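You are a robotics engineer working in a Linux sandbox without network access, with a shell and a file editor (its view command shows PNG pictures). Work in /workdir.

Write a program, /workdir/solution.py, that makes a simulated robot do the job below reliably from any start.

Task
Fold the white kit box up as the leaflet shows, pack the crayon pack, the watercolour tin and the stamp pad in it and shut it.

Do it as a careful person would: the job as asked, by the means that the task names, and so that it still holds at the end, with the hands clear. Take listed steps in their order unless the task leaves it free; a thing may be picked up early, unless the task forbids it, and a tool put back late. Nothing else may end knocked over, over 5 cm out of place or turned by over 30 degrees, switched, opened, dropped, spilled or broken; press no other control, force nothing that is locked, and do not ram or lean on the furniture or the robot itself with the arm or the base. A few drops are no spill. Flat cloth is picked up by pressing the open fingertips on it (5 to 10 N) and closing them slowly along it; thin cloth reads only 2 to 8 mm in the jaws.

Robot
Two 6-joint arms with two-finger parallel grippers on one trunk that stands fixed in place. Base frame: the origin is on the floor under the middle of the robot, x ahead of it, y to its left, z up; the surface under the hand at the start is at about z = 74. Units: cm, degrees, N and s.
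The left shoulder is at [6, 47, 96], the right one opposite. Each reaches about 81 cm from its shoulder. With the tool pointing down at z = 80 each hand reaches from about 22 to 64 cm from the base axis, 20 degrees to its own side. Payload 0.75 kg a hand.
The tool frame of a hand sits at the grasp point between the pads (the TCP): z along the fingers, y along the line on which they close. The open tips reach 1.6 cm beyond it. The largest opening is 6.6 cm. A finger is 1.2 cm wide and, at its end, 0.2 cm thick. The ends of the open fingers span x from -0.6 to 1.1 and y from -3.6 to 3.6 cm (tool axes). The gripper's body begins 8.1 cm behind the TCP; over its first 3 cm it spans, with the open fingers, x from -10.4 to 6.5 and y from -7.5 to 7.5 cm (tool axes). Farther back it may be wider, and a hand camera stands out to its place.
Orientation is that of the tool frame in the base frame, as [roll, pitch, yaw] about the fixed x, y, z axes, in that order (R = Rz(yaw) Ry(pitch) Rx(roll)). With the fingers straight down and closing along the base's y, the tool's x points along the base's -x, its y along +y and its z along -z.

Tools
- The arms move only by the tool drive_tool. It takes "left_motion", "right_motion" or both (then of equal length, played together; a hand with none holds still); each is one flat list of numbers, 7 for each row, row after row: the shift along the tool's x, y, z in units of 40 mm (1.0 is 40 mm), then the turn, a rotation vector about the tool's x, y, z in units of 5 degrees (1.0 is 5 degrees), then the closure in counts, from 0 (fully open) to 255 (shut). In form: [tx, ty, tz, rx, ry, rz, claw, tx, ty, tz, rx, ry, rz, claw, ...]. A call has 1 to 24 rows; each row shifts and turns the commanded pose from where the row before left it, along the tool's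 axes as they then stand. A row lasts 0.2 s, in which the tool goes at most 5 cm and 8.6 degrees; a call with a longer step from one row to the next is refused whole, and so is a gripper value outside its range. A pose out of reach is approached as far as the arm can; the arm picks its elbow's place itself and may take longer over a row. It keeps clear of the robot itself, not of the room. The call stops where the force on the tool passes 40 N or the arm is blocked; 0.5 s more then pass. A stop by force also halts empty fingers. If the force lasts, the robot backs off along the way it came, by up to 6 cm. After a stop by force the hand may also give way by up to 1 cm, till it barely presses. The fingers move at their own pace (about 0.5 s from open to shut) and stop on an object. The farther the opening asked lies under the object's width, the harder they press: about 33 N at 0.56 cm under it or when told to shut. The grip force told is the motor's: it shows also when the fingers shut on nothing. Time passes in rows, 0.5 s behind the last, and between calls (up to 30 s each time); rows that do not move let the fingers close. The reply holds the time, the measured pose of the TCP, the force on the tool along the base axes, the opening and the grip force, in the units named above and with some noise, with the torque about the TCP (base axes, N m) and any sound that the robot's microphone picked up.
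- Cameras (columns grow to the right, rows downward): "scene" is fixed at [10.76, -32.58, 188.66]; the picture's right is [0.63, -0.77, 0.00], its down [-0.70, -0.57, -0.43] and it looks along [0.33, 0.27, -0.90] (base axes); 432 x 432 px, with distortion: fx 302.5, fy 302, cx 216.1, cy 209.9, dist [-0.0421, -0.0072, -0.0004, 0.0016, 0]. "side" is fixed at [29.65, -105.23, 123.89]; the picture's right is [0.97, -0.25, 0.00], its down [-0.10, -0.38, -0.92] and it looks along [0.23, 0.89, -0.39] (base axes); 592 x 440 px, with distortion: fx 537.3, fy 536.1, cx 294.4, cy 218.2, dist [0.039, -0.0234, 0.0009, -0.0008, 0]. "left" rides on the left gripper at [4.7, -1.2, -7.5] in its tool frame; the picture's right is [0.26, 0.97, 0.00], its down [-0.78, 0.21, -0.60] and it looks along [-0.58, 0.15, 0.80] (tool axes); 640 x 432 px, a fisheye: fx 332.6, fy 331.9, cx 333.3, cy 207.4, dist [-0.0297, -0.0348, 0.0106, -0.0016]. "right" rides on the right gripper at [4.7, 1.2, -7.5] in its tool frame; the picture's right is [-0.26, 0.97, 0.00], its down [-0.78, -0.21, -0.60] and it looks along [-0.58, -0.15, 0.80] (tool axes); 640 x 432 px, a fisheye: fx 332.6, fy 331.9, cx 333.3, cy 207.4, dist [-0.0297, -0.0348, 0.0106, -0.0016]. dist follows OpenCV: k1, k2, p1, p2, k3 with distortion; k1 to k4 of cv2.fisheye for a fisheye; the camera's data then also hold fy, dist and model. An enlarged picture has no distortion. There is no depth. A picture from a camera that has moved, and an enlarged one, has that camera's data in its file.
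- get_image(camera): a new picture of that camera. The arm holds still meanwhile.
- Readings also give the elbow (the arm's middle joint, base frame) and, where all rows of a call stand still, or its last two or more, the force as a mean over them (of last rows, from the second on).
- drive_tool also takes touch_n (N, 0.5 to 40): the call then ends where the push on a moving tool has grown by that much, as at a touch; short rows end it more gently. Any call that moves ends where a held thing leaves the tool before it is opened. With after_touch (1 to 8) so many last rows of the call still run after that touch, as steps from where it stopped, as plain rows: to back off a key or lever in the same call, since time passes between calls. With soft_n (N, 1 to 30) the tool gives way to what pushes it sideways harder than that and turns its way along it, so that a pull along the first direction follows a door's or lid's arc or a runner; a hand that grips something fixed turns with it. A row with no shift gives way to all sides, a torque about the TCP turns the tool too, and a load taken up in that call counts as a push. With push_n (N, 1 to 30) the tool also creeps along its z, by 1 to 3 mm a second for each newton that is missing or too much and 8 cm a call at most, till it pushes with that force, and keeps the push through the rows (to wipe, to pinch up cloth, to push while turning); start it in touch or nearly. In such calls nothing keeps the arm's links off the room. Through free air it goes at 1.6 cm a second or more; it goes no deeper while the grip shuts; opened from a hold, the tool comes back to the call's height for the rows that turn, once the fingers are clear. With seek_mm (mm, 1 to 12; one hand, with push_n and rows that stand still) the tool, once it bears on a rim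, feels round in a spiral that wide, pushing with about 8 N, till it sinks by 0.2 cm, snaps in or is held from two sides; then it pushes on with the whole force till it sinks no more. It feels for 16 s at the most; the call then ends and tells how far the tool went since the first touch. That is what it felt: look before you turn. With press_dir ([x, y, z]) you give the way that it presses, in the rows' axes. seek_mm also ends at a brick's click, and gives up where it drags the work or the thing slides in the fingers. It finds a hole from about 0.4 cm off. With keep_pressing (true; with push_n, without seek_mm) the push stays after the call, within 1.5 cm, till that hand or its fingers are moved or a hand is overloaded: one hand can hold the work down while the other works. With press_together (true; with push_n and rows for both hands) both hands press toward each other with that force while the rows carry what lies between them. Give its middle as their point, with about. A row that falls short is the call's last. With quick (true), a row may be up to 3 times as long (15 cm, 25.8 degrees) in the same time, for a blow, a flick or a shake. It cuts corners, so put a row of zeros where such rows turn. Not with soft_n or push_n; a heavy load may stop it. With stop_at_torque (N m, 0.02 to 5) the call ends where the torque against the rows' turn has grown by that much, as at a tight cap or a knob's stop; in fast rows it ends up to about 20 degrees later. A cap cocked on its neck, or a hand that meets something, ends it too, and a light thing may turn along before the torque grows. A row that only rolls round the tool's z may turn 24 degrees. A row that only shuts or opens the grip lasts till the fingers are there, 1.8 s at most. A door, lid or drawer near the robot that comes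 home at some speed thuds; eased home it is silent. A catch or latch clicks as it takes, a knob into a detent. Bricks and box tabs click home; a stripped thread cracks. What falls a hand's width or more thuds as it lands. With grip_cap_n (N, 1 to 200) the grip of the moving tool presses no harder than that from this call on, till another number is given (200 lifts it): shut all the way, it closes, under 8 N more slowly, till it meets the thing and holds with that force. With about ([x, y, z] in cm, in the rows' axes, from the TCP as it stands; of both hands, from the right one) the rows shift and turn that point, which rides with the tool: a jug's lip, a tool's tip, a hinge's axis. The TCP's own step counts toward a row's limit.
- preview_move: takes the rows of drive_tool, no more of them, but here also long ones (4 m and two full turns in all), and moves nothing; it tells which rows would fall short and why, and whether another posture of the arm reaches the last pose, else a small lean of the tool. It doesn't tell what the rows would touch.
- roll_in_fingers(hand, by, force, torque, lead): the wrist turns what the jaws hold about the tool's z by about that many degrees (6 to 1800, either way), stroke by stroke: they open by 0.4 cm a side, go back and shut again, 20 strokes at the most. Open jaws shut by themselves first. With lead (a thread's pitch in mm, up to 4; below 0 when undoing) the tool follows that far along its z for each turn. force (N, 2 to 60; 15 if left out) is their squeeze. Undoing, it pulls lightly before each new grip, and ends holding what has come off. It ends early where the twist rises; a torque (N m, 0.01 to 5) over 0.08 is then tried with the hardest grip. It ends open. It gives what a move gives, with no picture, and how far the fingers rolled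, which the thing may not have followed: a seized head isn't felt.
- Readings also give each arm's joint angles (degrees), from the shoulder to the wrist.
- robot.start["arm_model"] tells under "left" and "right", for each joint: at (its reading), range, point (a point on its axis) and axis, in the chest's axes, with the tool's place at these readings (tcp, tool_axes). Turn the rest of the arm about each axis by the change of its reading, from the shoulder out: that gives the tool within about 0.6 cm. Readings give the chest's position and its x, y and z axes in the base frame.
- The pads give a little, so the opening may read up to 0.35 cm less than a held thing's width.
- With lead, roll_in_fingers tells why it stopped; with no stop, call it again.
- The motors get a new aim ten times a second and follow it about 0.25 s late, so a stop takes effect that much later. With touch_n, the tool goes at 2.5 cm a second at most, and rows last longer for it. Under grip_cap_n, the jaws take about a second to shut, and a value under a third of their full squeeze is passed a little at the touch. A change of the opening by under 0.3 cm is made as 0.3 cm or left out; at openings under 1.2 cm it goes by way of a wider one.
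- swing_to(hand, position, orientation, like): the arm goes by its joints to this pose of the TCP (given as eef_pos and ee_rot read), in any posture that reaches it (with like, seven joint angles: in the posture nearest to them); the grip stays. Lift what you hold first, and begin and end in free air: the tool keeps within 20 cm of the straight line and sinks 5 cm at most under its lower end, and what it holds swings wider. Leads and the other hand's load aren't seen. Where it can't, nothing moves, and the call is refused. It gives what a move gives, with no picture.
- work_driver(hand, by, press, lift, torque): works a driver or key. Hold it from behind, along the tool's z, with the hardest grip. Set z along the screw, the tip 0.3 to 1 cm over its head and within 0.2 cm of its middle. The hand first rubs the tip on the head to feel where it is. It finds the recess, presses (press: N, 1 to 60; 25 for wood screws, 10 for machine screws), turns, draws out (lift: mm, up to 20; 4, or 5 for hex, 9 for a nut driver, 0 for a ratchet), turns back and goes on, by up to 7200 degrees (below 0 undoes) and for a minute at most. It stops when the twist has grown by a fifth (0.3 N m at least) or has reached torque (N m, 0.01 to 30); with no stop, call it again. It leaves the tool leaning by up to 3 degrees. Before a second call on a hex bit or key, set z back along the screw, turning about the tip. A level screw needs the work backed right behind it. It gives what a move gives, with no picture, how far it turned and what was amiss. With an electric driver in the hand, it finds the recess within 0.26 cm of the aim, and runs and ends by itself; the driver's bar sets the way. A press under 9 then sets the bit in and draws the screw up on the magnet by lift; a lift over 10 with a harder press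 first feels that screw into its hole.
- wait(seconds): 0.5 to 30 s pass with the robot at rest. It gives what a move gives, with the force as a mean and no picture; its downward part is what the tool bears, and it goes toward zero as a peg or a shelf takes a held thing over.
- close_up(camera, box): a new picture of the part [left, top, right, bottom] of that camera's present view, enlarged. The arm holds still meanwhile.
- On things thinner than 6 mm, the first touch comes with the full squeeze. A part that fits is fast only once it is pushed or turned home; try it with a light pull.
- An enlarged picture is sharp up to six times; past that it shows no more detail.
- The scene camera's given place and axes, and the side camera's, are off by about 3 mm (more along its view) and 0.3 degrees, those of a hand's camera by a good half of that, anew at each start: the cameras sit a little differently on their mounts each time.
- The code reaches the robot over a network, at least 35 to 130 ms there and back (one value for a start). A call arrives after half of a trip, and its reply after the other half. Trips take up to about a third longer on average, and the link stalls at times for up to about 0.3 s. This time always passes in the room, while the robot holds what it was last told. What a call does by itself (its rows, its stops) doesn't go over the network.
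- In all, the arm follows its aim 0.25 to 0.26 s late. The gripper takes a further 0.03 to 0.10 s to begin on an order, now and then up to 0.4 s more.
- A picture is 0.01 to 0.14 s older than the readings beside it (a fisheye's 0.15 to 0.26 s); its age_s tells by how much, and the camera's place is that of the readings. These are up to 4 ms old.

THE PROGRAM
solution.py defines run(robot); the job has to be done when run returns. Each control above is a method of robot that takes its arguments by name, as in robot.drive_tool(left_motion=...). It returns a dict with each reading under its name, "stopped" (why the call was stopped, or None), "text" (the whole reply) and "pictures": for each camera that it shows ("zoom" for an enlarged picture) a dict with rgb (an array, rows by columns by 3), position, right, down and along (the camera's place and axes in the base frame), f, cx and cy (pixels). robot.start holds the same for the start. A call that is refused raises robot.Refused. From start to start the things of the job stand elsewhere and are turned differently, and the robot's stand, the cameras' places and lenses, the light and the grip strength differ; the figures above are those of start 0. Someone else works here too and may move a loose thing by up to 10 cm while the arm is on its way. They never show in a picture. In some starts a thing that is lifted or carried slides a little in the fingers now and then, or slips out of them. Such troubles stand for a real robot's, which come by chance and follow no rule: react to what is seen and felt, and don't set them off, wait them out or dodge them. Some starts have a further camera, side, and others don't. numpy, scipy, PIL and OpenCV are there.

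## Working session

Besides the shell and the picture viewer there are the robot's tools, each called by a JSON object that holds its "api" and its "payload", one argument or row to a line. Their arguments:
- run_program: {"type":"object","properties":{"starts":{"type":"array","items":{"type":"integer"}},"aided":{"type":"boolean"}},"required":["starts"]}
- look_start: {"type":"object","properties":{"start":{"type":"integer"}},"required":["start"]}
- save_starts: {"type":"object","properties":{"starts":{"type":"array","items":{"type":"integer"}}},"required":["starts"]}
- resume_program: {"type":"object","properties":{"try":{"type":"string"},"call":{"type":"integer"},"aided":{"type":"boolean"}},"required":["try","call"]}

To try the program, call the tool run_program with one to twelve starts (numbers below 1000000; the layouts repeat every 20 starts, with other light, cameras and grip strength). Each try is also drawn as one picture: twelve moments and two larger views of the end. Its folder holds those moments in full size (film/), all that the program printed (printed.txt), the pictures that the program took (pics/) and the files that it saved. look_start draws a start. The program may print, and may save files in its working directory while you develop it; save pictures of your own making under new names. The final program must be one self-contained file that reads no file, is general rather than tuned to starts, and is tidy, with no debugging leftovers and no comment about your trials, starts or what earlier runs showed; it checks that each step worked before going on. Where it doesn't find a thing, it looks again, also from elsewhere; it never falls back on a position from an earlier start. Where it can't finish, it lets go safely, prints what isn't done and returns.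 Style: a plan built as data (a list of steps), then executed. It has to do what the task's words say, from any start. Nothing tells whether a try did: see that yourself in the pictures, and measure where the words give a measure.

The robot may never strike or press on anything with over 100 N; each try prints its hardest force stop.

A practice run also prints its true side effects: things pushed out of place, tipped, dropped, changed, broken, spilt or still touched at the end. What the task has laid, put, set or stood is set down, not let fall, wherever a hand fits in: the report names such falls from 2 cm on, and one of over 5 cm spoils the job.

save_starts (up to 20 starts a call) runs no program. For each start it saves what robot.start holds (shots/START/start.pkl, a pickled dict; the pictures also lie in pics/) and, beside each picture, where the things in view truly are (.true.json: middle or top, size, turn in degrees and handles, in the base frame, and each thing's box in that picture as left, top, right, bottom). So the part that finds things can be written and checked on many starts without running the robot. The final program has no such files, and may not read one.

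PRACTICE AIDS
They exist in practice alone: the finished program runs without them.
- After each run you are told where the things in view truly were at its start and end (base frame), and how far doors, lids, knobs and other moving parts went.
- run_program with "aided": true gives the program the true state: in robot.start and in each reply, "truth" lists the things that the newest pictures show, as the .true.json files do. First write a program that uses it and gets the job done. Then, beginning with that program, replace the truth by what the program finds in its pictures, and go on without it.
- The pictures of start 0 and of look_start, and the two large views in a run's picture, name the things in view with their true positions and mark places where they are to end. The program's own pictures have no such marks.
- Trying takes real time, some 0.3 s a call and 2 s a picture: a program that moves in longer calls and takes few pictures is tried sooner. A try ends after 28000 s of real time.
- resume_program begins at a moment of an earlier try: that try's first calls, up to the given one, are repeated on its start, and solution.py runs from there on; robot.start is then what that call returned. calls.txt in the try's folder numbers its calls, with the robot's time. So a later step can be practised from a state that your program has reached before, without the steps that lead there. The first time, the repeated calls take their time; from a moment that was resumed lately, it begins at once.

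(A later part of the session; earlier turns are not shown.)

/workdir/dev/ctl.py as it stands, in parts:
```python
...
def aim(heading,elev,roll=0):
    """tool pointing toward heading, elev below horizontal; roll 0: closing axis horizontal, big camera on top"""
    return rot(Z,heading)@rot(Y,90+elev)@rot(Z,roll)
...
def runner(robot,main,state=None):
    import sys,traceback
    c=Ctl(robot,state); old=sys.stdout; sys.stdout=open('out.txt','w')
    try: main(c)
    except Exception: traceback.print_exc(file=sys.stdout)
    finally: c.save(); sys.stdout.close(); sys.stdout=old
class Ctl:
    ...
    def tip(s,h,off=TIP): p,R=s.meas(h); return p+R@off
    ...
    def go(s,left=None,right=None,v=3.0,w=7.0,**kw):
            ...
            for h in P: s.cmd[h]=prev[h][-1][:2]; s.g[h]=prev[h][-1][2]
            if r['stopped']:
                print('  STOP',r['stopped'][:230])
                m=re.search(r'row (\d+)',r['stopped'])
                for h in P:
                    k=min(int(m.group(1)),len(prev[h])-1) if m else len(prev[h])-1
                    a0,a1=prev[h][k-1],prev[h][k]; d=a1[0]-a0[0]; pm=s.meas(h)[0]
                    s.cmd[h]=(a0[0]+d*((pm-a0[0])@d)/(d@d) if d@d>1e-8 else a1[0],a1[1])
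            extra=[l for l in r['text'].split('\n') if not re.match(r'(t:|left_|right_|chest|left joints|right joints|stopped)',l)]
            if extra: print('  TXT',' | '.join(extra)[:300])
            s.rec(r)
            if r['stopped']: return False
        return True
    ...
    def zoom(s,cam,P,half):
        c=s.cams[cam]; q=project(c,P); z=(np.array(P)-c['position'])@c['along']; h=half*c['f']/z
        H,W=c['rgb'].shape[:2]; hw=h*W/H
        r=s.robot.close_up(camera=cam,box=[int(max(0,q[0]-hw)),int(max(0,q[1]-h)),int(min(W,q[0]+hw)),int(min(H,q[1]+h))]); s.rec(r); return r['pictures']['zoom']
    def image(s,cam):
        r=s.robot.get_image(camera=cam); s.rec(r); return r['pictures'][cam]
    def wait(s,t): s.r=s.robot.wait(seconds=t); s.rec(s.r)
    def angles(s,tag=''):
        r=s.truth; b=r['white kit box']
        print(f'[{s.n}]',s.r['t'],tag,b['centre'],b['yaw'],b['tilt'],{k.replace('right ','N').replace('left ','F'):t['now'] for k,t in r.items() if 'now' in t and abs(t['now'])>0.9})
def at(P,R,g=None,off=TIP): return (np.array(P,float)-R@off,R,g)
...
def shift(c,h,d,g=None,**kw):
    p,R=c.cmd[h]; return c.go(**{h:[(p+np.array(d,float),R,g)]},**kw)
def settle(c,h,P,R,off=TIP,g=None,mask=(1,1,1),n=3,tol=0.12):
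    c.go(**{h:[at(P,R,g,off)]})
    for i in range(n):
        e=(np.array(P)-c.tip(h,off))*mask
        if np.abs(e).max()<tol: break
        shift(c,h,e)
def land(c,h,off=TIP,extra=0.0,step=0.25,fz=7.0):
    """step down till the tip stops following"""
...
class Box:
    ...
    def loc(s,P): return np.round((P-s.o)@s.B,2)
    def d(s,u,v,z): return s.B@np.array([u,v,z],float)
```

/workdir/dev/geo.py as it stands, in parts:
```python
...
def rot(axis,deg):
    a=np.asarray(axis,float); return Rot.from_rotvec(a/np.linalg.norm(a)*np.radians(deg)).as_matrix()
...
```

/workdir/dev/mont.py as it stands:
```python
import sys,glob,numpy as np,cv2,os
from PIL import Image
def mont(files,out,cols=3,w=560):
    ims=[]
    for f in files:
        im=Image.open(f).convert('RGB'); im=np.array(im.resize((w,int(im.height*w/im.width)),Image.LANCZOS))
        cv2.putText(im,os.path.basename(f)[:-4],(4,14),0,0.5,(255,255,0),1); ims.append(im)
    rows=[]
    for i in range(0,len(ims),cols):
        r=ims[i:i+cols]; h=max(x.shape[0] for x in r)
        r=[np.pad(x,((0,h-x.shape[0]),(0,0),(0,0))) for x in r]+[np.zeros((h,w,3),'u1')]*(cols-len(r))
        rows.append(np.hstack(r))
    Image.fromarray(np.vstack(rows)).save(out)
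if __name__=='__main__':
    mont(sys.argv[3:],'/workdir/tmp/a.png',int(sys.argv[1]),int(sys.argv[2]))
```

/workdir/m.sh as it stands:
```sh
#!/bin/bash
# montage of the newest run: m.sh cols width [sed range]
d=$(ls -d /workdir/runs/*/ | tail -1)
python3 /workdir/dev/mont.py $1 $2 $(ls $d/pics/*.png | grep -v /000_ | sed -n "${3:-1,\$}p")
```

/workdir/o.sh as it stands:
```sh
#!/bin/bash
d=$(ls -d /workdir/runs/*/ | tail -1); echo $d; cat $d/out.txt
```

{"api": "run_program", "payload": {
  "starts": [0],
  "aided": true
}}

```text
start 0: the program ran to its end; ended at 28 s after 32 calls; force stops 0; side effects: kit box right side is still touched; picture: runs/017_start0/film.png
truly, at the start (base frame, cm): white kit box middle [45.8, -2.5, 74.1], turned -174.0 degrees; crayon pack middle [33.3, 37.1, 75.4], turned -103.0 degrees; white kit box inside top [45.8, -2.6, 74.3], turned -174.0 degrees; watercolour tin middle [42.1, 34.5, 75.4], turned -108.0 degrees; stamp pad middle [50.9, 32.0, 75.5], turned -102.0 degrees; white kit box right side middle [33.8, -3.7, 74.1], turned to 0.0 degrees (shut 90.0, open 0.0); white kit box right front ear middle [32.7, 7.1, 74.1], turned to -0.0 degrees (shut 90.0, open 0.0); white kit box right back ear middle [34.8, -14.4, 74.1], turned to 0.0 degrees (shut 90.0, open 0.0); white kit box front wall middle [44.7, 8.3, 74.1], turned to -0.0 degrees (shut 90.0, open 0.0); white kit box wall top middle [44.4, 11.3, 74.1], turned to -0.0 degrees (shut 90.0, open 0.0); white kit box inner wall middle [44.1, 14.2, 74.1], turned to -0.0 degrees (shut 90.0, open 0.0); white kit box back wall middle [46.8, -13.2, 74.1], turned to -0.0 degrees (shut 90.0, open 0.0); goods board middle [42.1, 34.5, 74.3], turned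 -106.0 degrees; white kit box right lid wing middle [36.9, -24.9, 74.1], turned to 0.0 degrees (shut 90.0, open 0.0); white kit box left side middle [57.8, -1.3, 74.1], turned to 0.0 degrees (shut 90.0, open 0.0); white kit box left front ear middle [56.7, 9.4, 74.1], turned to -0.0 degrees (shut 90.0, open 0.0)
truly, at the end (base frame, cm): white kit box middle [46.6, -2.2, 74.1], turned -175.0 degrees; crayon pack middle [33.3, 37.1, 75.4], turned -103.0 degrees; white kit box inside top [46.6, -2.4, 74.3], turned -175.0 degrees; watercolour tin middle [42.1, 34.5, 75.4], turned -108.0 degrees; stamp pad middle [50.9, 32.0, 75.5], turned -102.0 degrees; white kit box right side middle [34.6, -3.2, 74.1], turned to -0.0 degrees (shut 90.0, open 0.0); white kit box right front ear middle [33.7, 7.5, 74.2], turned to 0.0 degrees (shut 90.0, open 0.0); white kit box right back ear middle [35.5, -13.9, 74.2], turned to 0.0 degrees (shut 90.0, open 0.0); white kit box front wall middle [45.7, 8.6, 74.2], turned to 0.0 degrees (shut 90.0, open 0.0); white kit box back wall middle [47.5, -13.0, 74.1], turned to 0.0 degrees (shut 90.0, open 0.0); white kit box wall top middle [45.5, 11.6, 74.2], turned to 0.0 degrees (shut 90.0, open 0.0); white kit box inner wall middle [45.2, 14.5, 74.2], turned to 0.0 degrees (shut 90.0, open 0.0); white kit box right lid wing middle [37.4, -24.5, 74.2], turned to 0.0 degrees (shut 90.0, open 0.0); white kit box left side middle [58.6, -1.2, 74.2], turned to -0.0 degrees (shut 90.0, open 0.0); white kit box lid middle [48.4, -23.3, 74.2], turned to -0.0 degrees (shut 90.0, open 0.0); white kit box left front ear middle [57.7, 9.5, 74.2], turned to 0.0 degrees (shut 90.0, open 0.0)
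truly, parts that move: white kit box right side turns from 90 (shut) to 0 (open) degrees: 0 at the start, 0 to 0 on the way, -0 at the end; white kit box right front ear turns from 90 (shut) to 0 (open) degrees: -0 at the start, -0 to -0 on the way, 0 at the end; white kit box right back ear turns from 90 (shut) to 0 (open) degrees: 0 at the start, 0 to 0 on the way, 0 at the end; white kit box front wall turns from 90 (shut) to 0 (open) degrees: -0 at the start, -0 to -0 on the way, 0 at the end; white kit box wall top turns from 90 (shut) to 0 (open) degrees: -0 at the start, -0 to -0 on the way, 0 at the end; white kit box inner wall turns from 90 (shut) to 0 (open) degrees: -0 at the start, -0 to -0 on the way, 0 at the end; white kit box back wall turns from 90 (shut) to 0 (open) degrees: -0 at the start, -0 to -0 on the way, 0 at the end; white kit box right lid wing turns from 90 (shut) to 0 (open) degrees: 0 at the start, 0 to 0 on the way, 0 at the end
```

```bash
cd /workdir && ./o.sh && ./m.sh 4 400 1,12
```

```text
/workdir/runs/017_start0/
1  A [-8.71  0.45  2.62] B [-14.89   0.46   2.28] [1.1, 1.8, 1.7] [-0.17, 0.07, 0.03] 6.19 0.0
5  A [-8.77  0.08  1.85] B [-14.95   0.08   1.54] [-5.1, -7.4, 2.4] [0.16, -0.09, 0.0] 6.19 0.1
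  land right [1.85 1.63 1.37 1.09 0.92 0.62 0.39 0.39] [-6.6, -8.9, 8.4]
13 landed A [-8.68  0.09  0.39] B [-14.92   0.06   0.09] [-7.5, -13.4, 14.0] [-0.46, 0.44, 0.21] 6.25 2.0
[15] 13.4  [45.8, -2.5, 74.1] -174.0 0 {}
16 closed A [-9.86  0.34  0.23] B [-14.28   0.32   0.03] [-5.8, -8.6, 16.2] [-0.48, 0.67, 0.07] 4.42 3.2
[18] 17.4  [46.2, -2.4, 74.2] -175.0 0 {}
19 2 A [-9.59  0.56  0.24] B [-13.92   0.55   0.14] [-7.8, -9.1, 9.2] [0.08, -0.31, -0.07] 4.33 0.5
[20] 18.5  [46.5, -2.3, 74.1] -175.0 0 {}
21 4 A [-9.47  0.62  0.27] B [-13.8    0.62   0.3 ] [-8.7, -9.8, 11.4] [0.04, -0.37, -0.12] 4.33 0.6
[22] 19.6  [46.6, -2.2, 74.1] -175.0 0 {}
23 6 A [-9.5   0.66  0.28] B [-13.77   0.64   0.45] [-8.1, -7.2, 9.5] [0.03, -0.37, -0.06] 4.28 0.1
[24] 20.6  [46.6, -2.2, 74.1] -175.0 0 {}
25 10 A [-9.5   0.68  0.32] B [-13.75   0.65   0.79] [-6.9, -7.1, 10.2] [0.07, -0.33, -0.03] 4.28 0.0
[26] 22.1  [46.6, -2.2, 74.1] -175.0 0 {}
27 15 A [-9.52  0.72  0.35] B [-13.72   0.67   1.18] [-7.1, -6.4, 10.7] [0.09, -0.35, -0.05] 4.28 0.1
[28] 23.8  [46.6, -2.2, 74.1] -175.0 0 {}
29 20 A [-9.53  0.77  0.41] B [-13.64   0.72   1.62] [-7.0, -6.5, 8.8] [0.08, -0.27, -0.02] 4.28 0.1
[30] 25.4  [46.6, -2.2, 74.1] -175.0 0 {}
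31 30 A [-9.48  0.79  0.51] B [-13.27   0.7    2.39] [-9.3, -8.6, 9.8] [0.01, -0.26, -0.04] 4.23 0.0
[32] 28.1  [46.6, -2.2, 74.1] -175.0 0 {}
Traceback (most recent call last):
  File "/workdir/dev/ctl.py", line 14, in runner
    try: main(c)
         ~~~~^^^
  File "solution.py", line 21, in main
    c.go(right=[(piv+Q@(p-piv)-Z*min(a,5)*0.1,Q@R,90)],w=1.0); sh(a)
    ~~~~^^^^^^^^^^^^^^^^^^^^^^^^^^^^^^^^^^^^^^^^^^^^^^^^^^^^^
  File "/workdir/dev/ctl.py", line 52, in go
    if q1 is None or (q1<LO).any() or (q1>HI).any() or np.abs(q1-q).max()>45: raise RuntimeError(f'path {h} {np.round(p1,1)} {np.round(q)} -> {q1}')
                                                                              ^^^^^^^^^^^^^^^^^^^^^^^^^^^^^^^^^^^^^^^^^^^^^^^^^^^^^^^^^^^^^^^^^^^^^^
RuntimeError: path right [35.6 -3.2 75.6] [ 45.  70.  38.  30.  95. -51.] -> [ 44.8303766   71.20880298  35.69077228  30.97240935  96.6357673  -50.66773157]
```

View /workdir/tmp/a.png

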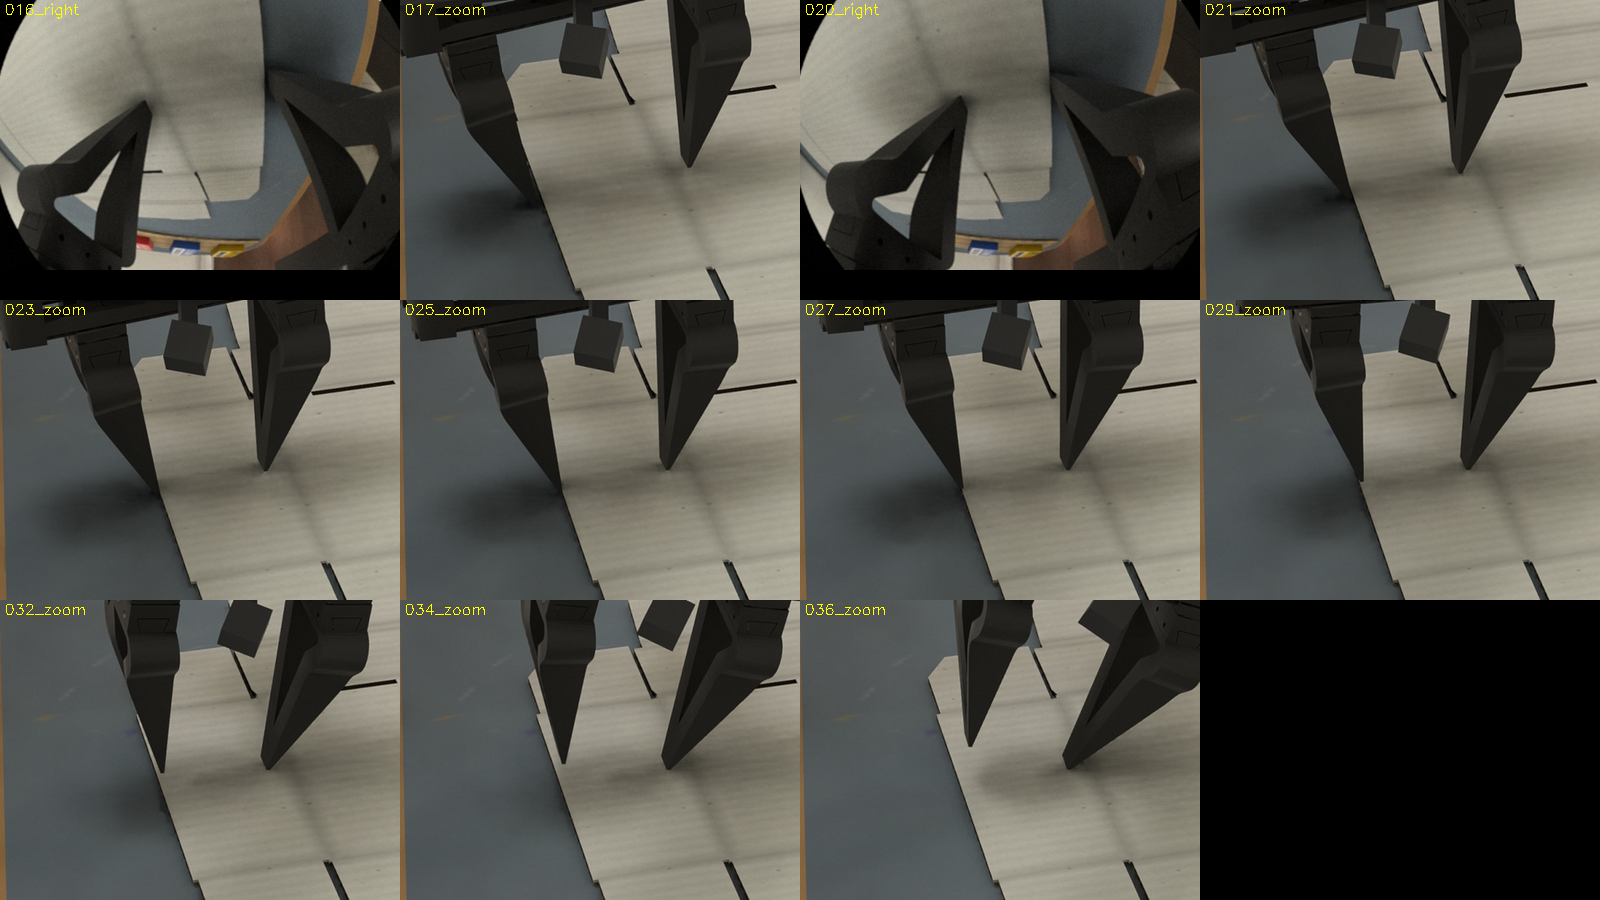

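```bash
cd /workdir && cat > solution.py <<'EOF'
import sys; sys.path.insert(0,'/workdir/dev')
from ctl import *
def run(robot): runner(robot,main)
def main(c):
    W=Box(c); th=W.th
    R=rot(W.d(0,1,0),-0.7)@aim(th+90,78,0)
    A=np.array([0.8,-3.1,1.6]); g=15
    def sh(t=''):
        w=c.r['right_width']/2
        print(c.n,t,'A',W.loc(c.tip('right',[0.8,-w,1.6])),'B',W.loc(c.tip('right',[0.8,w,1.6])),c.r['right_force'],c.r['right_moment'],c.r['right_width'],c.r['right_finger_force'])
    c.go(right=[at(W(-8.9,0,8),R,g,A),at(W(-8.9,0,1.5),R,g,A)]); sh()
    settle(c,'right',W(-8.9,0,1.2),R,A,g=g,mask=(1,1,0)); sh()
    land(c,'right',A,extra=0.9); sh('landed')
    c.image('right'); c.zoom('side',W(-12,0,2),6); c.angles()
    p,R=c.cmd['right']
    c.go(right=[(p,R,170)]*6,grip_cap_n=8); sh('closed')
    c.image('right'); c.zoom('side',W(-12,0,2),6); c.angles()
    piv=p+R@np.array([0.8,-2.7,1.6])
    for a in (2,4,6,10,15,20,30):
        Q=rot(W.d(0,1,0),a)
        c.go(right=[(piv+Q@(p-piv),Q@R,170)],w=1.0); sh(a)
        c.zoom('side',W(-12,0,2),6); c.angles()
    c.image('right')
    p,R=c.cmd['right']
    c.go(right=[(p,R,0)]*4); sh('open')
    c.zoom('side',W(-12,0,2),6); c.angles()
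    shift(c,'right',[0,0,8]); c.zoom('side',W(-12,0,2),6); c.angles()
    c.wait(10); c.zoom('side',W(-12,0,2),6); c.angles()
EOF
```

```text
(no output)
```

{"api": "run_program", "payload": {
  "starts": [0],
  "aided": true
}}

```text
start 0: the program ran to its end; ended at 46 s after 40 calls; force stops 0; side effects: none; picture: runs/018_start0/film.png
truly, at the start (base frame, cm): white kit box middle [45.8, -2.5, 74.1], turned -174.0 degrees; crayon pack middle [33.3, 37.1, 75.4], turned -103.0 degrees; white kit box inside top [45.8, -2.6, 74.3], turned -174.0 degrees; watercolour tin middle [42.1, 34.5, 75.4], turned -108.0 degrees; stamp pad middle [50.9, 32.0, 75.5], turned -102.0 degrees; white kit box right side middle [33.8, -3.7, 74.1], turned to 0.0 degrees (shut 90.0, open 0.0); white kit box right front ear middle [32.7, 7.1, 74.1], turned to -0.0 degrees (shut 90.0, open 0.0); white kit box right back ear middle [34.8, -14.4, 74.1], turned to 0.0 degrees (shut 90.0, open 0.0); white kit box front wall middle [44.7, 8.3, 74.1], turned to -0.0 degrees (shut 90.0, open 0.0); white kit box wall top middle [44.4, 11.3, 74.1], turned to -0.0 degrees (shut 90.0, open 0.0); white kit box inner wall middle [44.1, 14.2, 74.1], turned to -0.0 degrees (shut 90.0, open 0.0); white kit box back wall middle [46.8, -13.2, 74.1], turned to -0.0 degrees (shut 90.0, open 0.0); goods board middle [42.1, 34.5, 74.3], turned -106.0 degrees; white kit box right lid wing middle [36.9, -24.9, 74.1], turned to 0.0 degrees (shut 90.0, open 0.0); white kit box left side middle [57.8, -1.3, 74.1], turned to 0.0 degrees (shut 90.0, open 0.0); white kit box left front ear middle [56.7, 9.4, 74.1], turned to -0.0 degrees (shut 90.0, open 0.0)
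truly, at the end (base frame, cm): white kit box middle [46.2, -1.9, 74.2], turned -174.0 degrees; crayon pack middle [33.3, 37.1, 75.4], turned -103.0 degrees; white kit box inside top [46.2, -2.1, 74.3], turned -174.0 degrees; watercolour tin middle [42.1, 34.5, 75.4], turned -108.0 degrees; stamp pad middle [50.9, 32.0, 75.5], turned -102.0 degrees; white kit box right side middle [34.2, -3.1, 74.2], turned to 0.1 degrees (shut 90.0, open 0.0); white kit box right back ear middle [35.3, -13.8, 74.2], turned to 0.1 degrees (shut 90.0, open 0.0); white kit box right front ear middle [33.1, 7.6, 74.2], turned to 0.1 degrees (shut 90.0, open 0.0); white kit box back wall middle [47.3, -12.7, 74.2], turned to -0.0 degrees (shut 90.0, open 0.0); white kit box front wall middle [45.1, 8.9, 74.2], turned to 0.1 degrees (shut 90.0, open 0.0); white kit box wall top middle [44.8, 11.8, 74.2], turned to -0.0 degrees (shut 90.0, open 0.0); white kit box inner wall middle [44.5, 14.8, 74.2], turned to -0.0 degrees (shut 90.0, open 0.0); white kit box right lid wing middle [37.4, -24.4, 74.2], turned to 0.0 degrees (shut 90.0, open 0.0); white kit box left side middle [58.2, -0.7, 74.1], turned to -0.0 degrees (shut 90.0, open 0.0); white kit box lid middle [48.3, -22.9, 74.1], turned to 0.0 degrees (shut 90.0, open 0.0); white kit box left back ear middle [59.3, -11.4, 74.2], turned to 0.0 degrees (shut 90.0, open 0.0)
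truly, parts that move: white kit box right side turns from 90 (shut) to 0 (open) degrees: 0 at the start, 0 to 14.2 on the way, 0.1 at the end; white kit box right front ear turns from 90 (shut) to 0 (open) degrees: -0 at the start, -0 to 0.1 on the way, 0.1 at the end; white kit box right back ear turns from 90 (shut) to 0 (open) degrees: 0 at the start, 0 to 0.1 on the way, 0.1 at the end; white kit box front wall turns from 90 (shut) to 0 (open) degrees: -0 at the start, -0 to 0.1 on the way, 0.1 at the end; white kit box wall top turns from 90 (shut) to 0 (open) degrees: -0 at the start, -0 to -0 on the way, -0 at the end; white kit box inner wall turns from 90 (shut) to 0 (open) degrees: -0 at the start, -0 to -0 on the way, -0 at the end; white kit box back wall turns from 90 (shut) to 0 (open) degrees: -0 at the start, -0 to -0 on the way, -0 at the end; white kit box right lid wing turns from 90 (shut) to 0 (open) degrees: 0 at the start, 0 to 0 on the way, 0 at the end
```

```bash
cd /workdir && ./o.sh && ./m.sh 4 400 1,12
```

```text
/workdir/runs/018_start0/
1  A [-8.71  0.45  2.62] B [-14.9    0.46   2.48] [1.1, 1.3, 1.7] [-0.16, 0.08, 0.04] 6.19 0.0
5  A [-8.8   0.05  1.83] B [-14.99   0.06   1.72] [-5.0, -6.8, 2.2] [0.14, -0.11, -0.02] 6.19 0.0
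  land right [1.83 1.64 1.29 1.1  0.93 0.6  0.41 0.22 0.24] [-3.8, -7.2, 7.4]
14 landed A [-8.55  0.21  0.24] B [-14.82   0.18   0.11] [-8.4, -13.3, 20.0] [-0.57, 0.68, 0.28] 6.27 1.9
[16] 14.2  [45.9, -2.3, 74.1] -175.0 0 {}
17 closed A [-8.77  0.48  0.24] B [-14.41   0.46   0.12] [-8.2, -12.1, 18.6] [-0.24, 0.2, 0.08] 5.64 4.6
[19] 20.9  [46.0, -2.2, 74.1] -175.0 0 {}
20 2 A [-8.66  0.68  0.24] B [-14.2    0.67   0.26] [-6.3, -8.9, 14.4] [0.0, -0.48, -0.09] 5.54 8.6
[21] 22.6  [46.2, -2.0, 74.1] -175.0 0 {'Nside': 1.5}
22 4 A [-8.66  0.7   0.28] B [-14.2    0.68   0.47] [-8.2, -9.7, 14.2] [0.05, -0.55, -0.1] 5.54 8.5
[23] 23.7  [46.2, -2.0, 74.1] -175.0 0 {'Nside': 3.4}
24 6 A [-8.66  0.72  0.3 ] B [-14.18   0.7    0.66] [-7.3, -7.7, 12.5] [0.07, -0.58, -0.15] 5.54 7.8
[25] 24.8  [46.2, -2.0, 74.1] -175.0 0 {'Nside': 5.5}
26 10 A [-8.68  0.76  0.32] B [-14.13   0.72   1.07] [-7.6, -7.6, 12.6] [0.1, -0.62, -0.16] 5.5 7.3
[27] 26.3  [46.2, -2.0, 74.1] -175.0 0 {'Nside': 9.7}
28 15 A [-8.73  0.79  0.37] B [-14.06   0.74   1.57] [-6.7, -5.6, 12.0] [0.09, -0.64, -0.11] 5.46 6.2
[29] 27.9  [46.2, -2.0, 74.1] -175.0 0 {'Nside': 14.2}
30 20 A [-9.22  0.69  0.44] B [-12.82   0.65   1.6 ] [-4.2, -4.3, 9.0] [0.1, -0.35, 0.03] 3.78 0.0
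[31] 29.7  [45.7, -2.1, 74.1] -174.0 0 {}
32 30 A [-10.04   0.47   0.58] B [-12.06   0.45   1.67] [-7.7, -8.1, 8.1] [0.02, -0.28, -0.03] 2.29 0.1
[33] 32.4  [45.1, -2.2, 74.1] -174.0 0 {}
35 open A [-8.71  0.98  0.51] B [-14.26   0.89   3.6 ] [-2.5, -1.7, 20.2] [-0.29, -0.1, -0.02] 6.36 0.0
[36] 34.3  [46.2, -1.7, 74.1] -175.0 0 {}
[38] 35.6  [46.2, -1.9, 74.2] -174.0 0 {}
[40] 46.2  [46.2, -1.9, 74.2] -174.0 0 {}
```

View /workdir/tmp/a.png

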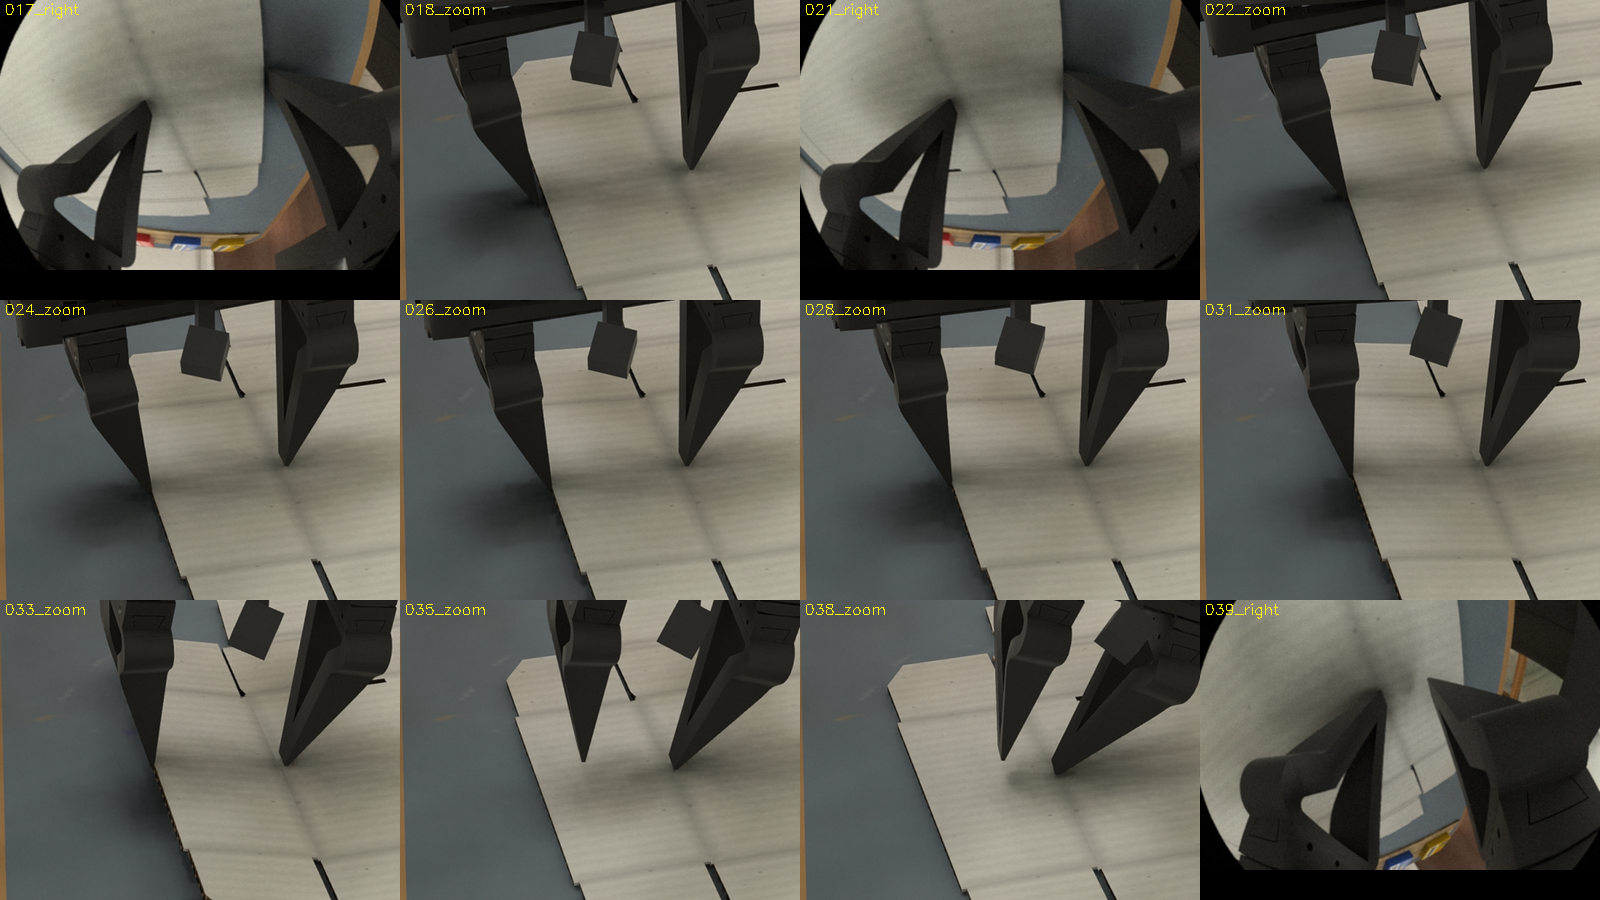

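```bash
cd /workdir
cat > solution.py <<'EOF'
import sys; sys.path.insert(0,'/workdir/dev')
from ctl import *
def run(robot): runner(robot,main)
def main(c):
    W=Box(c); th=W.th
    R=rot(W.d(0,1,0),-0.7)@aim(th+90,68,0)
    A=np.array([0.8,-3.1,1.6]); g=15
    def sh(t=''):
        w=c.r['right_width']/2
        print(c.n,t,'A',W.loc(c.tip('right',[0.8,-w,1.6])),'B',W.loc(c.tip('right',[0.8,w,1.6])),c.r['right_force'],c.r['right_moment'],c.r['right_width'],c.r['right_finger_force'])
    c.go(right=[at(W(-8.9,0,8),R,g,A),at(W(-8.9,0,1.5),R,g,A)]); sh()
    settle(c,'right',W(-8.9,0,1.2),R,A,g=g,mask=(1,1,0)); sh()
    land(c,'right',A,extra=1.3); sh('landed')
    p,R=c.cmd['right']
    c.go(right=[(p,R,150)]*4,grip_cap_n=14); sh('closed')
    c.zoom('side',W(-12,0,2),6); c.angles()
    piv=p+R@np.array([0.8,-2.7,1.6])
    way=lambda l:[(piv+rot(W.d(0,1,0),a)@(p-piv),rot(W.d(0,1,0),a)@R,150) for a in l]
    c.go(right=way([3,8,15,22,30,38,45]),w=8.5); sh()
    c.zoom('side',W(-12,0,2),6); c.angles()
    c.image('right')
    p,R=c.cmd['right']
    c.go(right=[(p+Z*1.5,R,0)]); sh('open')
    c.zoom('side',W(-12,0,2),6); c.angles()
    shift(c,'right',[0,0,8]); c.zoom('side',W(-12,0,2),6); c.angles()
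    c.wait(10); c.zoom('side',W(-12,0,2),6); c.angles()
EOF
```

```text
(no output)
```

{"api": "run_program", "payload": {
  "starts": [0],
  "aided": true
}}

```text
start 0: the program ran to its end; ended at 33 s after 25 calls; force stops 1, the hardest at 40 N; side effects: none; picture: runs/019_start0/film.png
truly, at the start (base frame, cm): white kit box middle [45.8, -2.5, 74.1], turned -174.0 degrees; crayon pack middle [33.3, 37.1, 75.4], turned -103.0 degrees; white kit box inside top [45.8, -2.6, 74.3], turned -174.0 degrees; watercolour tin middle [42.1, 34.5, 75.4], turned -108.0 degrees; stamp pad middle [50.9, 32.0, 75.5], turned -102.0 degrees; white kit box right side middle [33.8, -3.7, 74.1], turned to 0.0 degrees (shut 90.0, open 0.0); white kit box right front ear middle [32.7, 7.1, 74.1], turned to -0.0 degrees (shut 90.0, open 0.0); white kit box right back ear middle [34.8, -14.4, 74.1], turned to 0.0 degrees (shut 90.0, open 0.0); white kit box front wall middle [44.7, 8.3, 74.1], turned to -0.0 degrees (shut 90.0, open 0.0); white kit box wall top middle [44.4, 11.3, 74.1], turned to -0.0 degrees (shut 90.0, open 0.0); white kit box inner wall middle [44.1, 14.2, 74.1], turned to -0.0 degrees (shut 90.0, open 0.0); white kit box back wall middle [46.8, -13.2, 74.1], turned to -0.0 degrees (shut 90.0, open 0.0); goods board middle [42.1, 34.5, 74.3], turned -106.0 degrees; white kit box right lid wing middle [36.9, -24.9, 74.1], turned to 0.0 degrees (shut 90.0, open 0.0); white kit box left side middle [57.8, -1.3, 74.1], turned to 0.0 degrees (shut 90.0, open 0.0); white kit box left front ear middle [56.7, 9.4, 74.1], turned to -0.0 degrees (shut 90.0, open 0.0)
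truly, at the end (base frame, cm): white kit box middle [47.2, -2.5, 74.2], turned -176.0 degrees; crayon pack middle [33.3, 37.1, 75.4], turned -103.0 degrees; white kit box inside top [47.3, -2.6, 74.3], turned -176.0 degrees; watercolour tin middle [42.1, 34.5, 75.4], turned -108.0 degrees; stamp pad middle [50.9, 32.0, 75.5], turned -102.0 degrees; white kit box right side middle [35.2, -3.4, 74.1], turned to -0.0 degrees (shut 90.0, open 0.0); white kit box right back ear middle [36.1, -14.1, 74.2], turned to 0.0 degrees (shut 90.0, open 0.0); white kit box right front ear middle [34.4, 7.3, 74.2], turned to 0.1 degrees (shut 90.0, open 0.0); white kit box back wall middle [48.1, -13.3, 74.2], turned to 0.0 degrees (shut 90.0, open 0.0); white kit box front wall middle [46.4, 8.3, 74.2], turned to 0.0 degrees (shut 90.0, open 0.0); white kit box wall top middle [46.2, 11.3, 74.2], turned to -0.0 degrees (shut 90.0, open 0.0); white kit box inner wall middle [45.9, 14.2, 74.2], turned to 0.0 degrees (shut 90.0, open 0.0); white kit box right lid wing middle [38.0, -24.7, 74.2], turned to 0.0 degrees (shut 90.0, open 0.0); white kit box left side middle [59.3, -1.5, 74.2], turned to 0.0 degrees (shut 90.0, open 0.0); white kit box lid middle [48.9, -23.5, 74.2], turned to -0.0 degrees (shut 90.0, open 0.0); white kit box left back ear middle [60.1, -12.2, 74.2], turned to 0.0 degrees (shut 90.0, open 0.0)
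truly, parts that move: white kit box right side turns from 90 (shut) to 0 (open) degrees: 0 at the start, 0 to 0 on the way, -0 at the end; white kit box right front ear turns from 90 (shut) to 0 (open) degrees: -0 at the start, -0 to 0.1 on the way, 0.1 at the end; white kit box right back ear turns from 90 (shut) to 0 (open) degrees: 0 at the start, 0 to 0 on the way, 0 at the end; white kit box front wall turns from 90 (shut) to 0 (open) degrees: -0 at the start, -0 to -0 on the way, 0 at the end; white kit box wall top turns from 90 (shut) to 0 (open) degrees: -0 at the start, -0 to -0 on the way, -0 at the end; white kit box inner wall turns from 90 (shut) to 0 (open) degrees: -0 at the start, -0 to -0 on the way, 0 at the end; white kit box back wall turns from 90 (shut) to 0 (open) degrees: -0 at the start, -0 to -0 on the way, 0 at the end; white kit box right lid wing turns from 90 (shut) to 0 (open) degrees: 0 at the start, 0 to 0 on the way, 0 at the end
```

```bash
cd /workdir && ./o.sh && ./m.sh 3 400 1,12
```

```text
/workdir/runs/019_start0/
1  A [-8.71  0.52  2.61] B [-14.9    0.5    2.46] [1.3, 1.5, 1.8] [-0.13, 0.11, 0.08] 6.19 0.0
5  A [-8.76  0.03  1.84] B [-14.95   0.01   1.72] [-5.3, -6.3, 2.6] [0.15, -0.09, -0.07] 6.19 0.1
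  land right [1.84 1.67 1.35 1.16 0.94 0.64 0.47 0.32 0.31] [-7.1, -11.1, 10.3]
  STOP stopped in row 1 (right hand): the force on the tool passed its limit at 40 N (the readings are from after the stop); the commanded pose is now the measured one
  TXT stops so far: 1, the hardest at 40 N
14 landed A [-8.71  0.11  0.3 ] B [-14.96  -0.01   0.19] [0.4, -1.6, 5.8] [-0.17, 0.18, 0.15] 6.25 2.0
  TXT stops so far: 1, the hardest at 40 N
15 closed A [-10.46   0.11   0.35] B [-13.17   0.06   0.3 ] [1.1, 2.0, 0.5] [-0.04, 0.15, 0.06] 2.71 0.0
[16] 17.9  [47.2, -2.5, 74.1] -176.0 0 {}
  TXT stops so far: 1, the hardest at 40 N
17  A [-10.04   0.21   1.57] B [-12.02   0.14   3.41] [-10.9, -9.6, 2.7] [-0.02, -0.14, -0.07] 2.71 0.1
[18] 20.0  [47.2, -2.5, 74.2] -176.0 0 {}
  TXT stops so far: 1, the hardest at 40 N
20 open A [-8.89  0.34  0.78] B [-13.58   0.17   5.39] [2.5, 3.5, -1.6] [0.1, -0.14, -0.14] 6.58 0.1
[21] 21.5  [47.2, -2.5, 74.1] -176.0 0 {}
  TXT stops so far: 1, the hardest at 40 N
[23] 22.7  [47.2, -2.5, 74.2] -176.0 0 {}
[25] 33.4  [47.2, -2.5, 74.2] -176.0 0 {}
```

View /workdir/tmp/a.png

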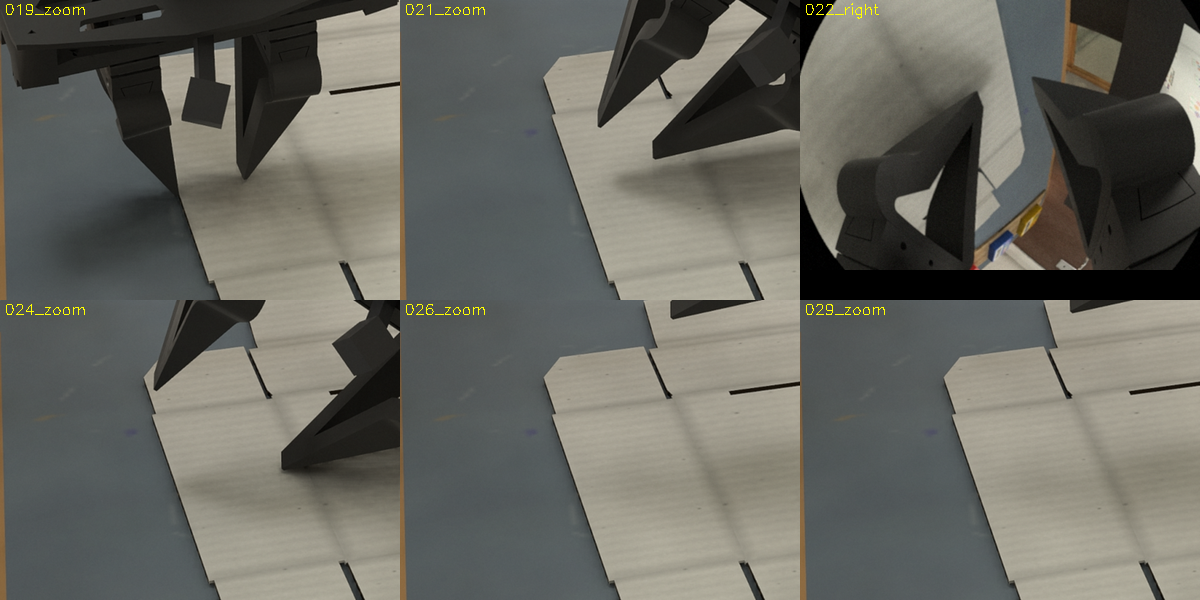

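```bash
cd /workdir && python3 - <<'EOF'
s=open('solution.py').read()
s=s.replace("extra=1.3); sh('landed')","extra=0.2); sh('landed')")
s=s.replace("c.go(right=[(p,R,150)]*4,grip_cap_n=14); sh('closed')","dn=[float(x) for x in R.T@-Z]\n    c.go(right=[(p,R,g)]*5,push_n=14,press_dir=dn,keep_pressing=True); sh('pressed')\n    c.go(right=[(p,R,150)]*4,grip_cap_n=11,push_n=14,press_dir=dn,keep_pressing=True); sh('closed')")
s=s.replace("w=8.5); sh()","w=8.5,push_n=14,press_dir=dn); sh()")
open('solution.py','w').write(s)
s=open('dev/ctl.py').read()
s=s.replace("left joints|right joints|stopped)","left joints|right joints|stopped|stops so far)")
open('dev/ctl.py','w').write(s)
EOF
```

```text
(no output)
```

{"api": "run_program", "payload": {
  "starts": [0],
  "aided": true
}}

```text
start 0: the program ran to its end; ended at 38 s after 26 calls; force stops 0; side effects: none; picture: runs/020_start0/film.png
truly, at the start (base frame, cm): white kit box middle [45.8, -2.5, 74.1], turned -174.0 degrees; crayon pack middle [33.3, 37.1, 75.4], turned -103.0 degrees; white kit box inside top [45.8, -2.6, 74.3], turned -174.0 degrees; watercolour tin middle [42.1, 34.5, 75.4], turned -108.0 degrees; stamp pad middle [50.9, 32.0, 75.5], turned -102.0 degrees; white kit box right side middle [33.8, -3.7, 74.1], turned to 0.0 degrees (shut 90.0, open 0.0); white kit box right front ear middle [32.7, 7.1, 74.1], turned to -0.0 degrees (shut 90.0, open 0.0); white kit box right back ear middle [34.8, -14.4, 74.1], turned to 0.0 degrees (shut 90.0, open 0.0); white kit box front wall middle [44.7, 8.3, 74.1], turned to -0.0 degrees (shut 90.0, open 0.0); white kit box wall top middle [44.4, 11.3, 74.1], turned to -0.0 degrees (shut 90.0, open 0.0); white kit box inner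 wall middle [44.1, 14.2, 74.1], turned to -0.0 degrees (shut 90.0, open 0.0); white kit box back wall middle [46.8, -13.2, 74.1], turned to -0.0 degrees (shut 90.0, open 0.0); goods board middle [42.1, 34.5, 74.3], turned -106.0 degrees; white kit box right lid wing middle [36.9, -24.9, 74.1], turned to 0.0 degrees (shut 90.0, open 0.0); white kit box left side middle [57.8, -1.3, 74.1], turned to 0.0 degrees (shut 90.0, open 0.0); white kit box left front ear middle [56.7, 9.4, 74.1], turned to -0.0 degrees (shut 90.0, open 0.0)
truly, at the end (base frame, cm): white kit box middle [46.6, -2.5, 74.2], turned -175.0 degrees; crayon pack middle [33.3, 37.1, 75.4], turned -103.0 degrees; white kit box inside top [46.6, -2.6, 74.3], turned -175.0 degrees; watercolour tin middle [42.1, 34.5, 75.4], turned -108.0 degrees; stamp pad middle [50.9, 32.0, 75.5], turned -102.0 degrees; white kit box right side middle [34.5, -3.4, 74.2], turned to 0.0 degrees (shut 90.0, open 0.0); white kit box right back ear middle [35.4, -14.2, 74.2], turned to 0.1 degrees (shut 90.0, open 0.0); white kit box right front ear middle [33.7, 7.3, 74.2], turned to 0.0 degrees (shut 90.0, open 0.0); white kit box back wall middle [47.4, -13.3, 74.2], turned to -0.0 degrees (shut 90.0, open 0.0); white kit box front wall middle [45.7, 8.3, 74.2], turned to 0.0 degrees (shut 90.0, open 0.0); white kit box wall top middle [45.4, 11.3, 74.2], turned to 0.0 degrees (shut 90.0, open 0.0); white kit box inner wall middle [45.2, 14.2, 74.2], turned to 0.0 degrees (shut 90.0, open 0.0); white kit box right lid wing middle [37.3, -24.8, 74.2], turned to 0.0 degrees (shut 90.0, open 0.0); white kit box left side middle [58.6, -1.5, 74.2], turned to 0.0 degrees (shut 90.0, open 0.0); white kit box lid middle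 [48.3, -23.5, 74.1], turned to 0.0 degrees (shut 90.0, open 0.0); white kit box left back ear middle [59.4, -12.2, 74.2], turned to 0.0 degrees (shut 90.0, open 0.0)
truly, parts that move: white kit box right side turns from 90 (shut) to 0 (open) degrees: 0 at the start, 0 to 0.1 on the way, 0 at the end; white kit box right front ear turns from 90 (shut) to 0 (open) degrees: -0 at the start, -0 to -0 on the way, 0 at the end; white kit box right back ear turns from 90 (shut) to 0 (open) degrees: 0 at the start, 0 to 0.1 on the way, 0.1 at the end; white kit box front wall turns from 90 (shut) to 0 (open) degrees: -0 at the start, -0 to -0 on the way, 0 at the end; white kit box wall top turns from 90 (shut) to 0 (open) degrees: -0 at the start, -0 to -0 on the way, 0 at the end; white kit box inner wall turns from 90 (shut) to 0 (open) degrees: -0 at the start, -0 to -0 on the way, 0 at the end; white kit box back wall turns from 90 (shut) to 0 (open) degrees: -0 at the start, -0 to -0 on the way, -0 at the end; white kit box right lid wing turns from 90 (shut) to 0 (open) degrees: 0 at the start, 0 to 0 on the way, 0 at the end
```

```bash
cd /workdir && ./o.sh && ./m.sh 3 400 1,12
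```

```text
/workdir/runs/020_start0/
1  A [-8.77  0.54  2.56] B [-14.96   0.51   2.45] [1.1, 1.5, 1.8] [-0.12, 0.11, 0.08] 6.19 0.0
5  A [-8.83 -0.07  1.75] B [-15.02  -0.05   1.66] [-5.1, -6.1, 2.2] [0.13, -0.12, -0.07] 6.19 0.1
  land right [1.75 1.71 1.42 1.16 0.81 0.61 0.4  0.28 0.3 ] [-5.4, -8.6, 8.4]
14 landed A [-8.69  0.04  0.31] B [-14.93   0.02   0.2 ] [-7.7, -11.3, 12.8] [-0.27, 0.38, 0.26] 6.25 1.2
15 pressed A [-8.63  0.07  0.31] B [-14.92   0.03   0.2 ] [-7.4, -13.3, 18.6] [-0.39, 0.65, 0.36] 6.3 3.1
16 closed A [-9.9   0.51  0.29] B [-13.73   0.49   0.2 ] [-4.2, -5.0, 8.6] [0.01, -0.23, -0.07] 3.83 8.8
[17] 22.2  [46.6, -2.2, 74.1] -176.0 0 {}
18  A [-9.94  0.83  0.72] B [-11.84   0.77   2.47] [-6.1, -6.6, 15.6] [-0.02, -0.22, -0.01] 2.59 0.2
[19] 24.2  [46.7, -2.1, 74.1] -176.0 0 {}
21 open A [-9.12  1.3   0.71] B [-13.76   1.04   5.15] [9.3, 10.1, 13.1] [0.09, 0.01, 0.1] 6.43 0.0
[22] 25.7  [46.7, -2.1, 74.1] -176.0 0 {}
[24] 26.9  [46.6, -2.5, 74.2] -175.0 0 {}
[26] 37.6  [46.6, -2.5, 74.2] -175.0 0 {}
```

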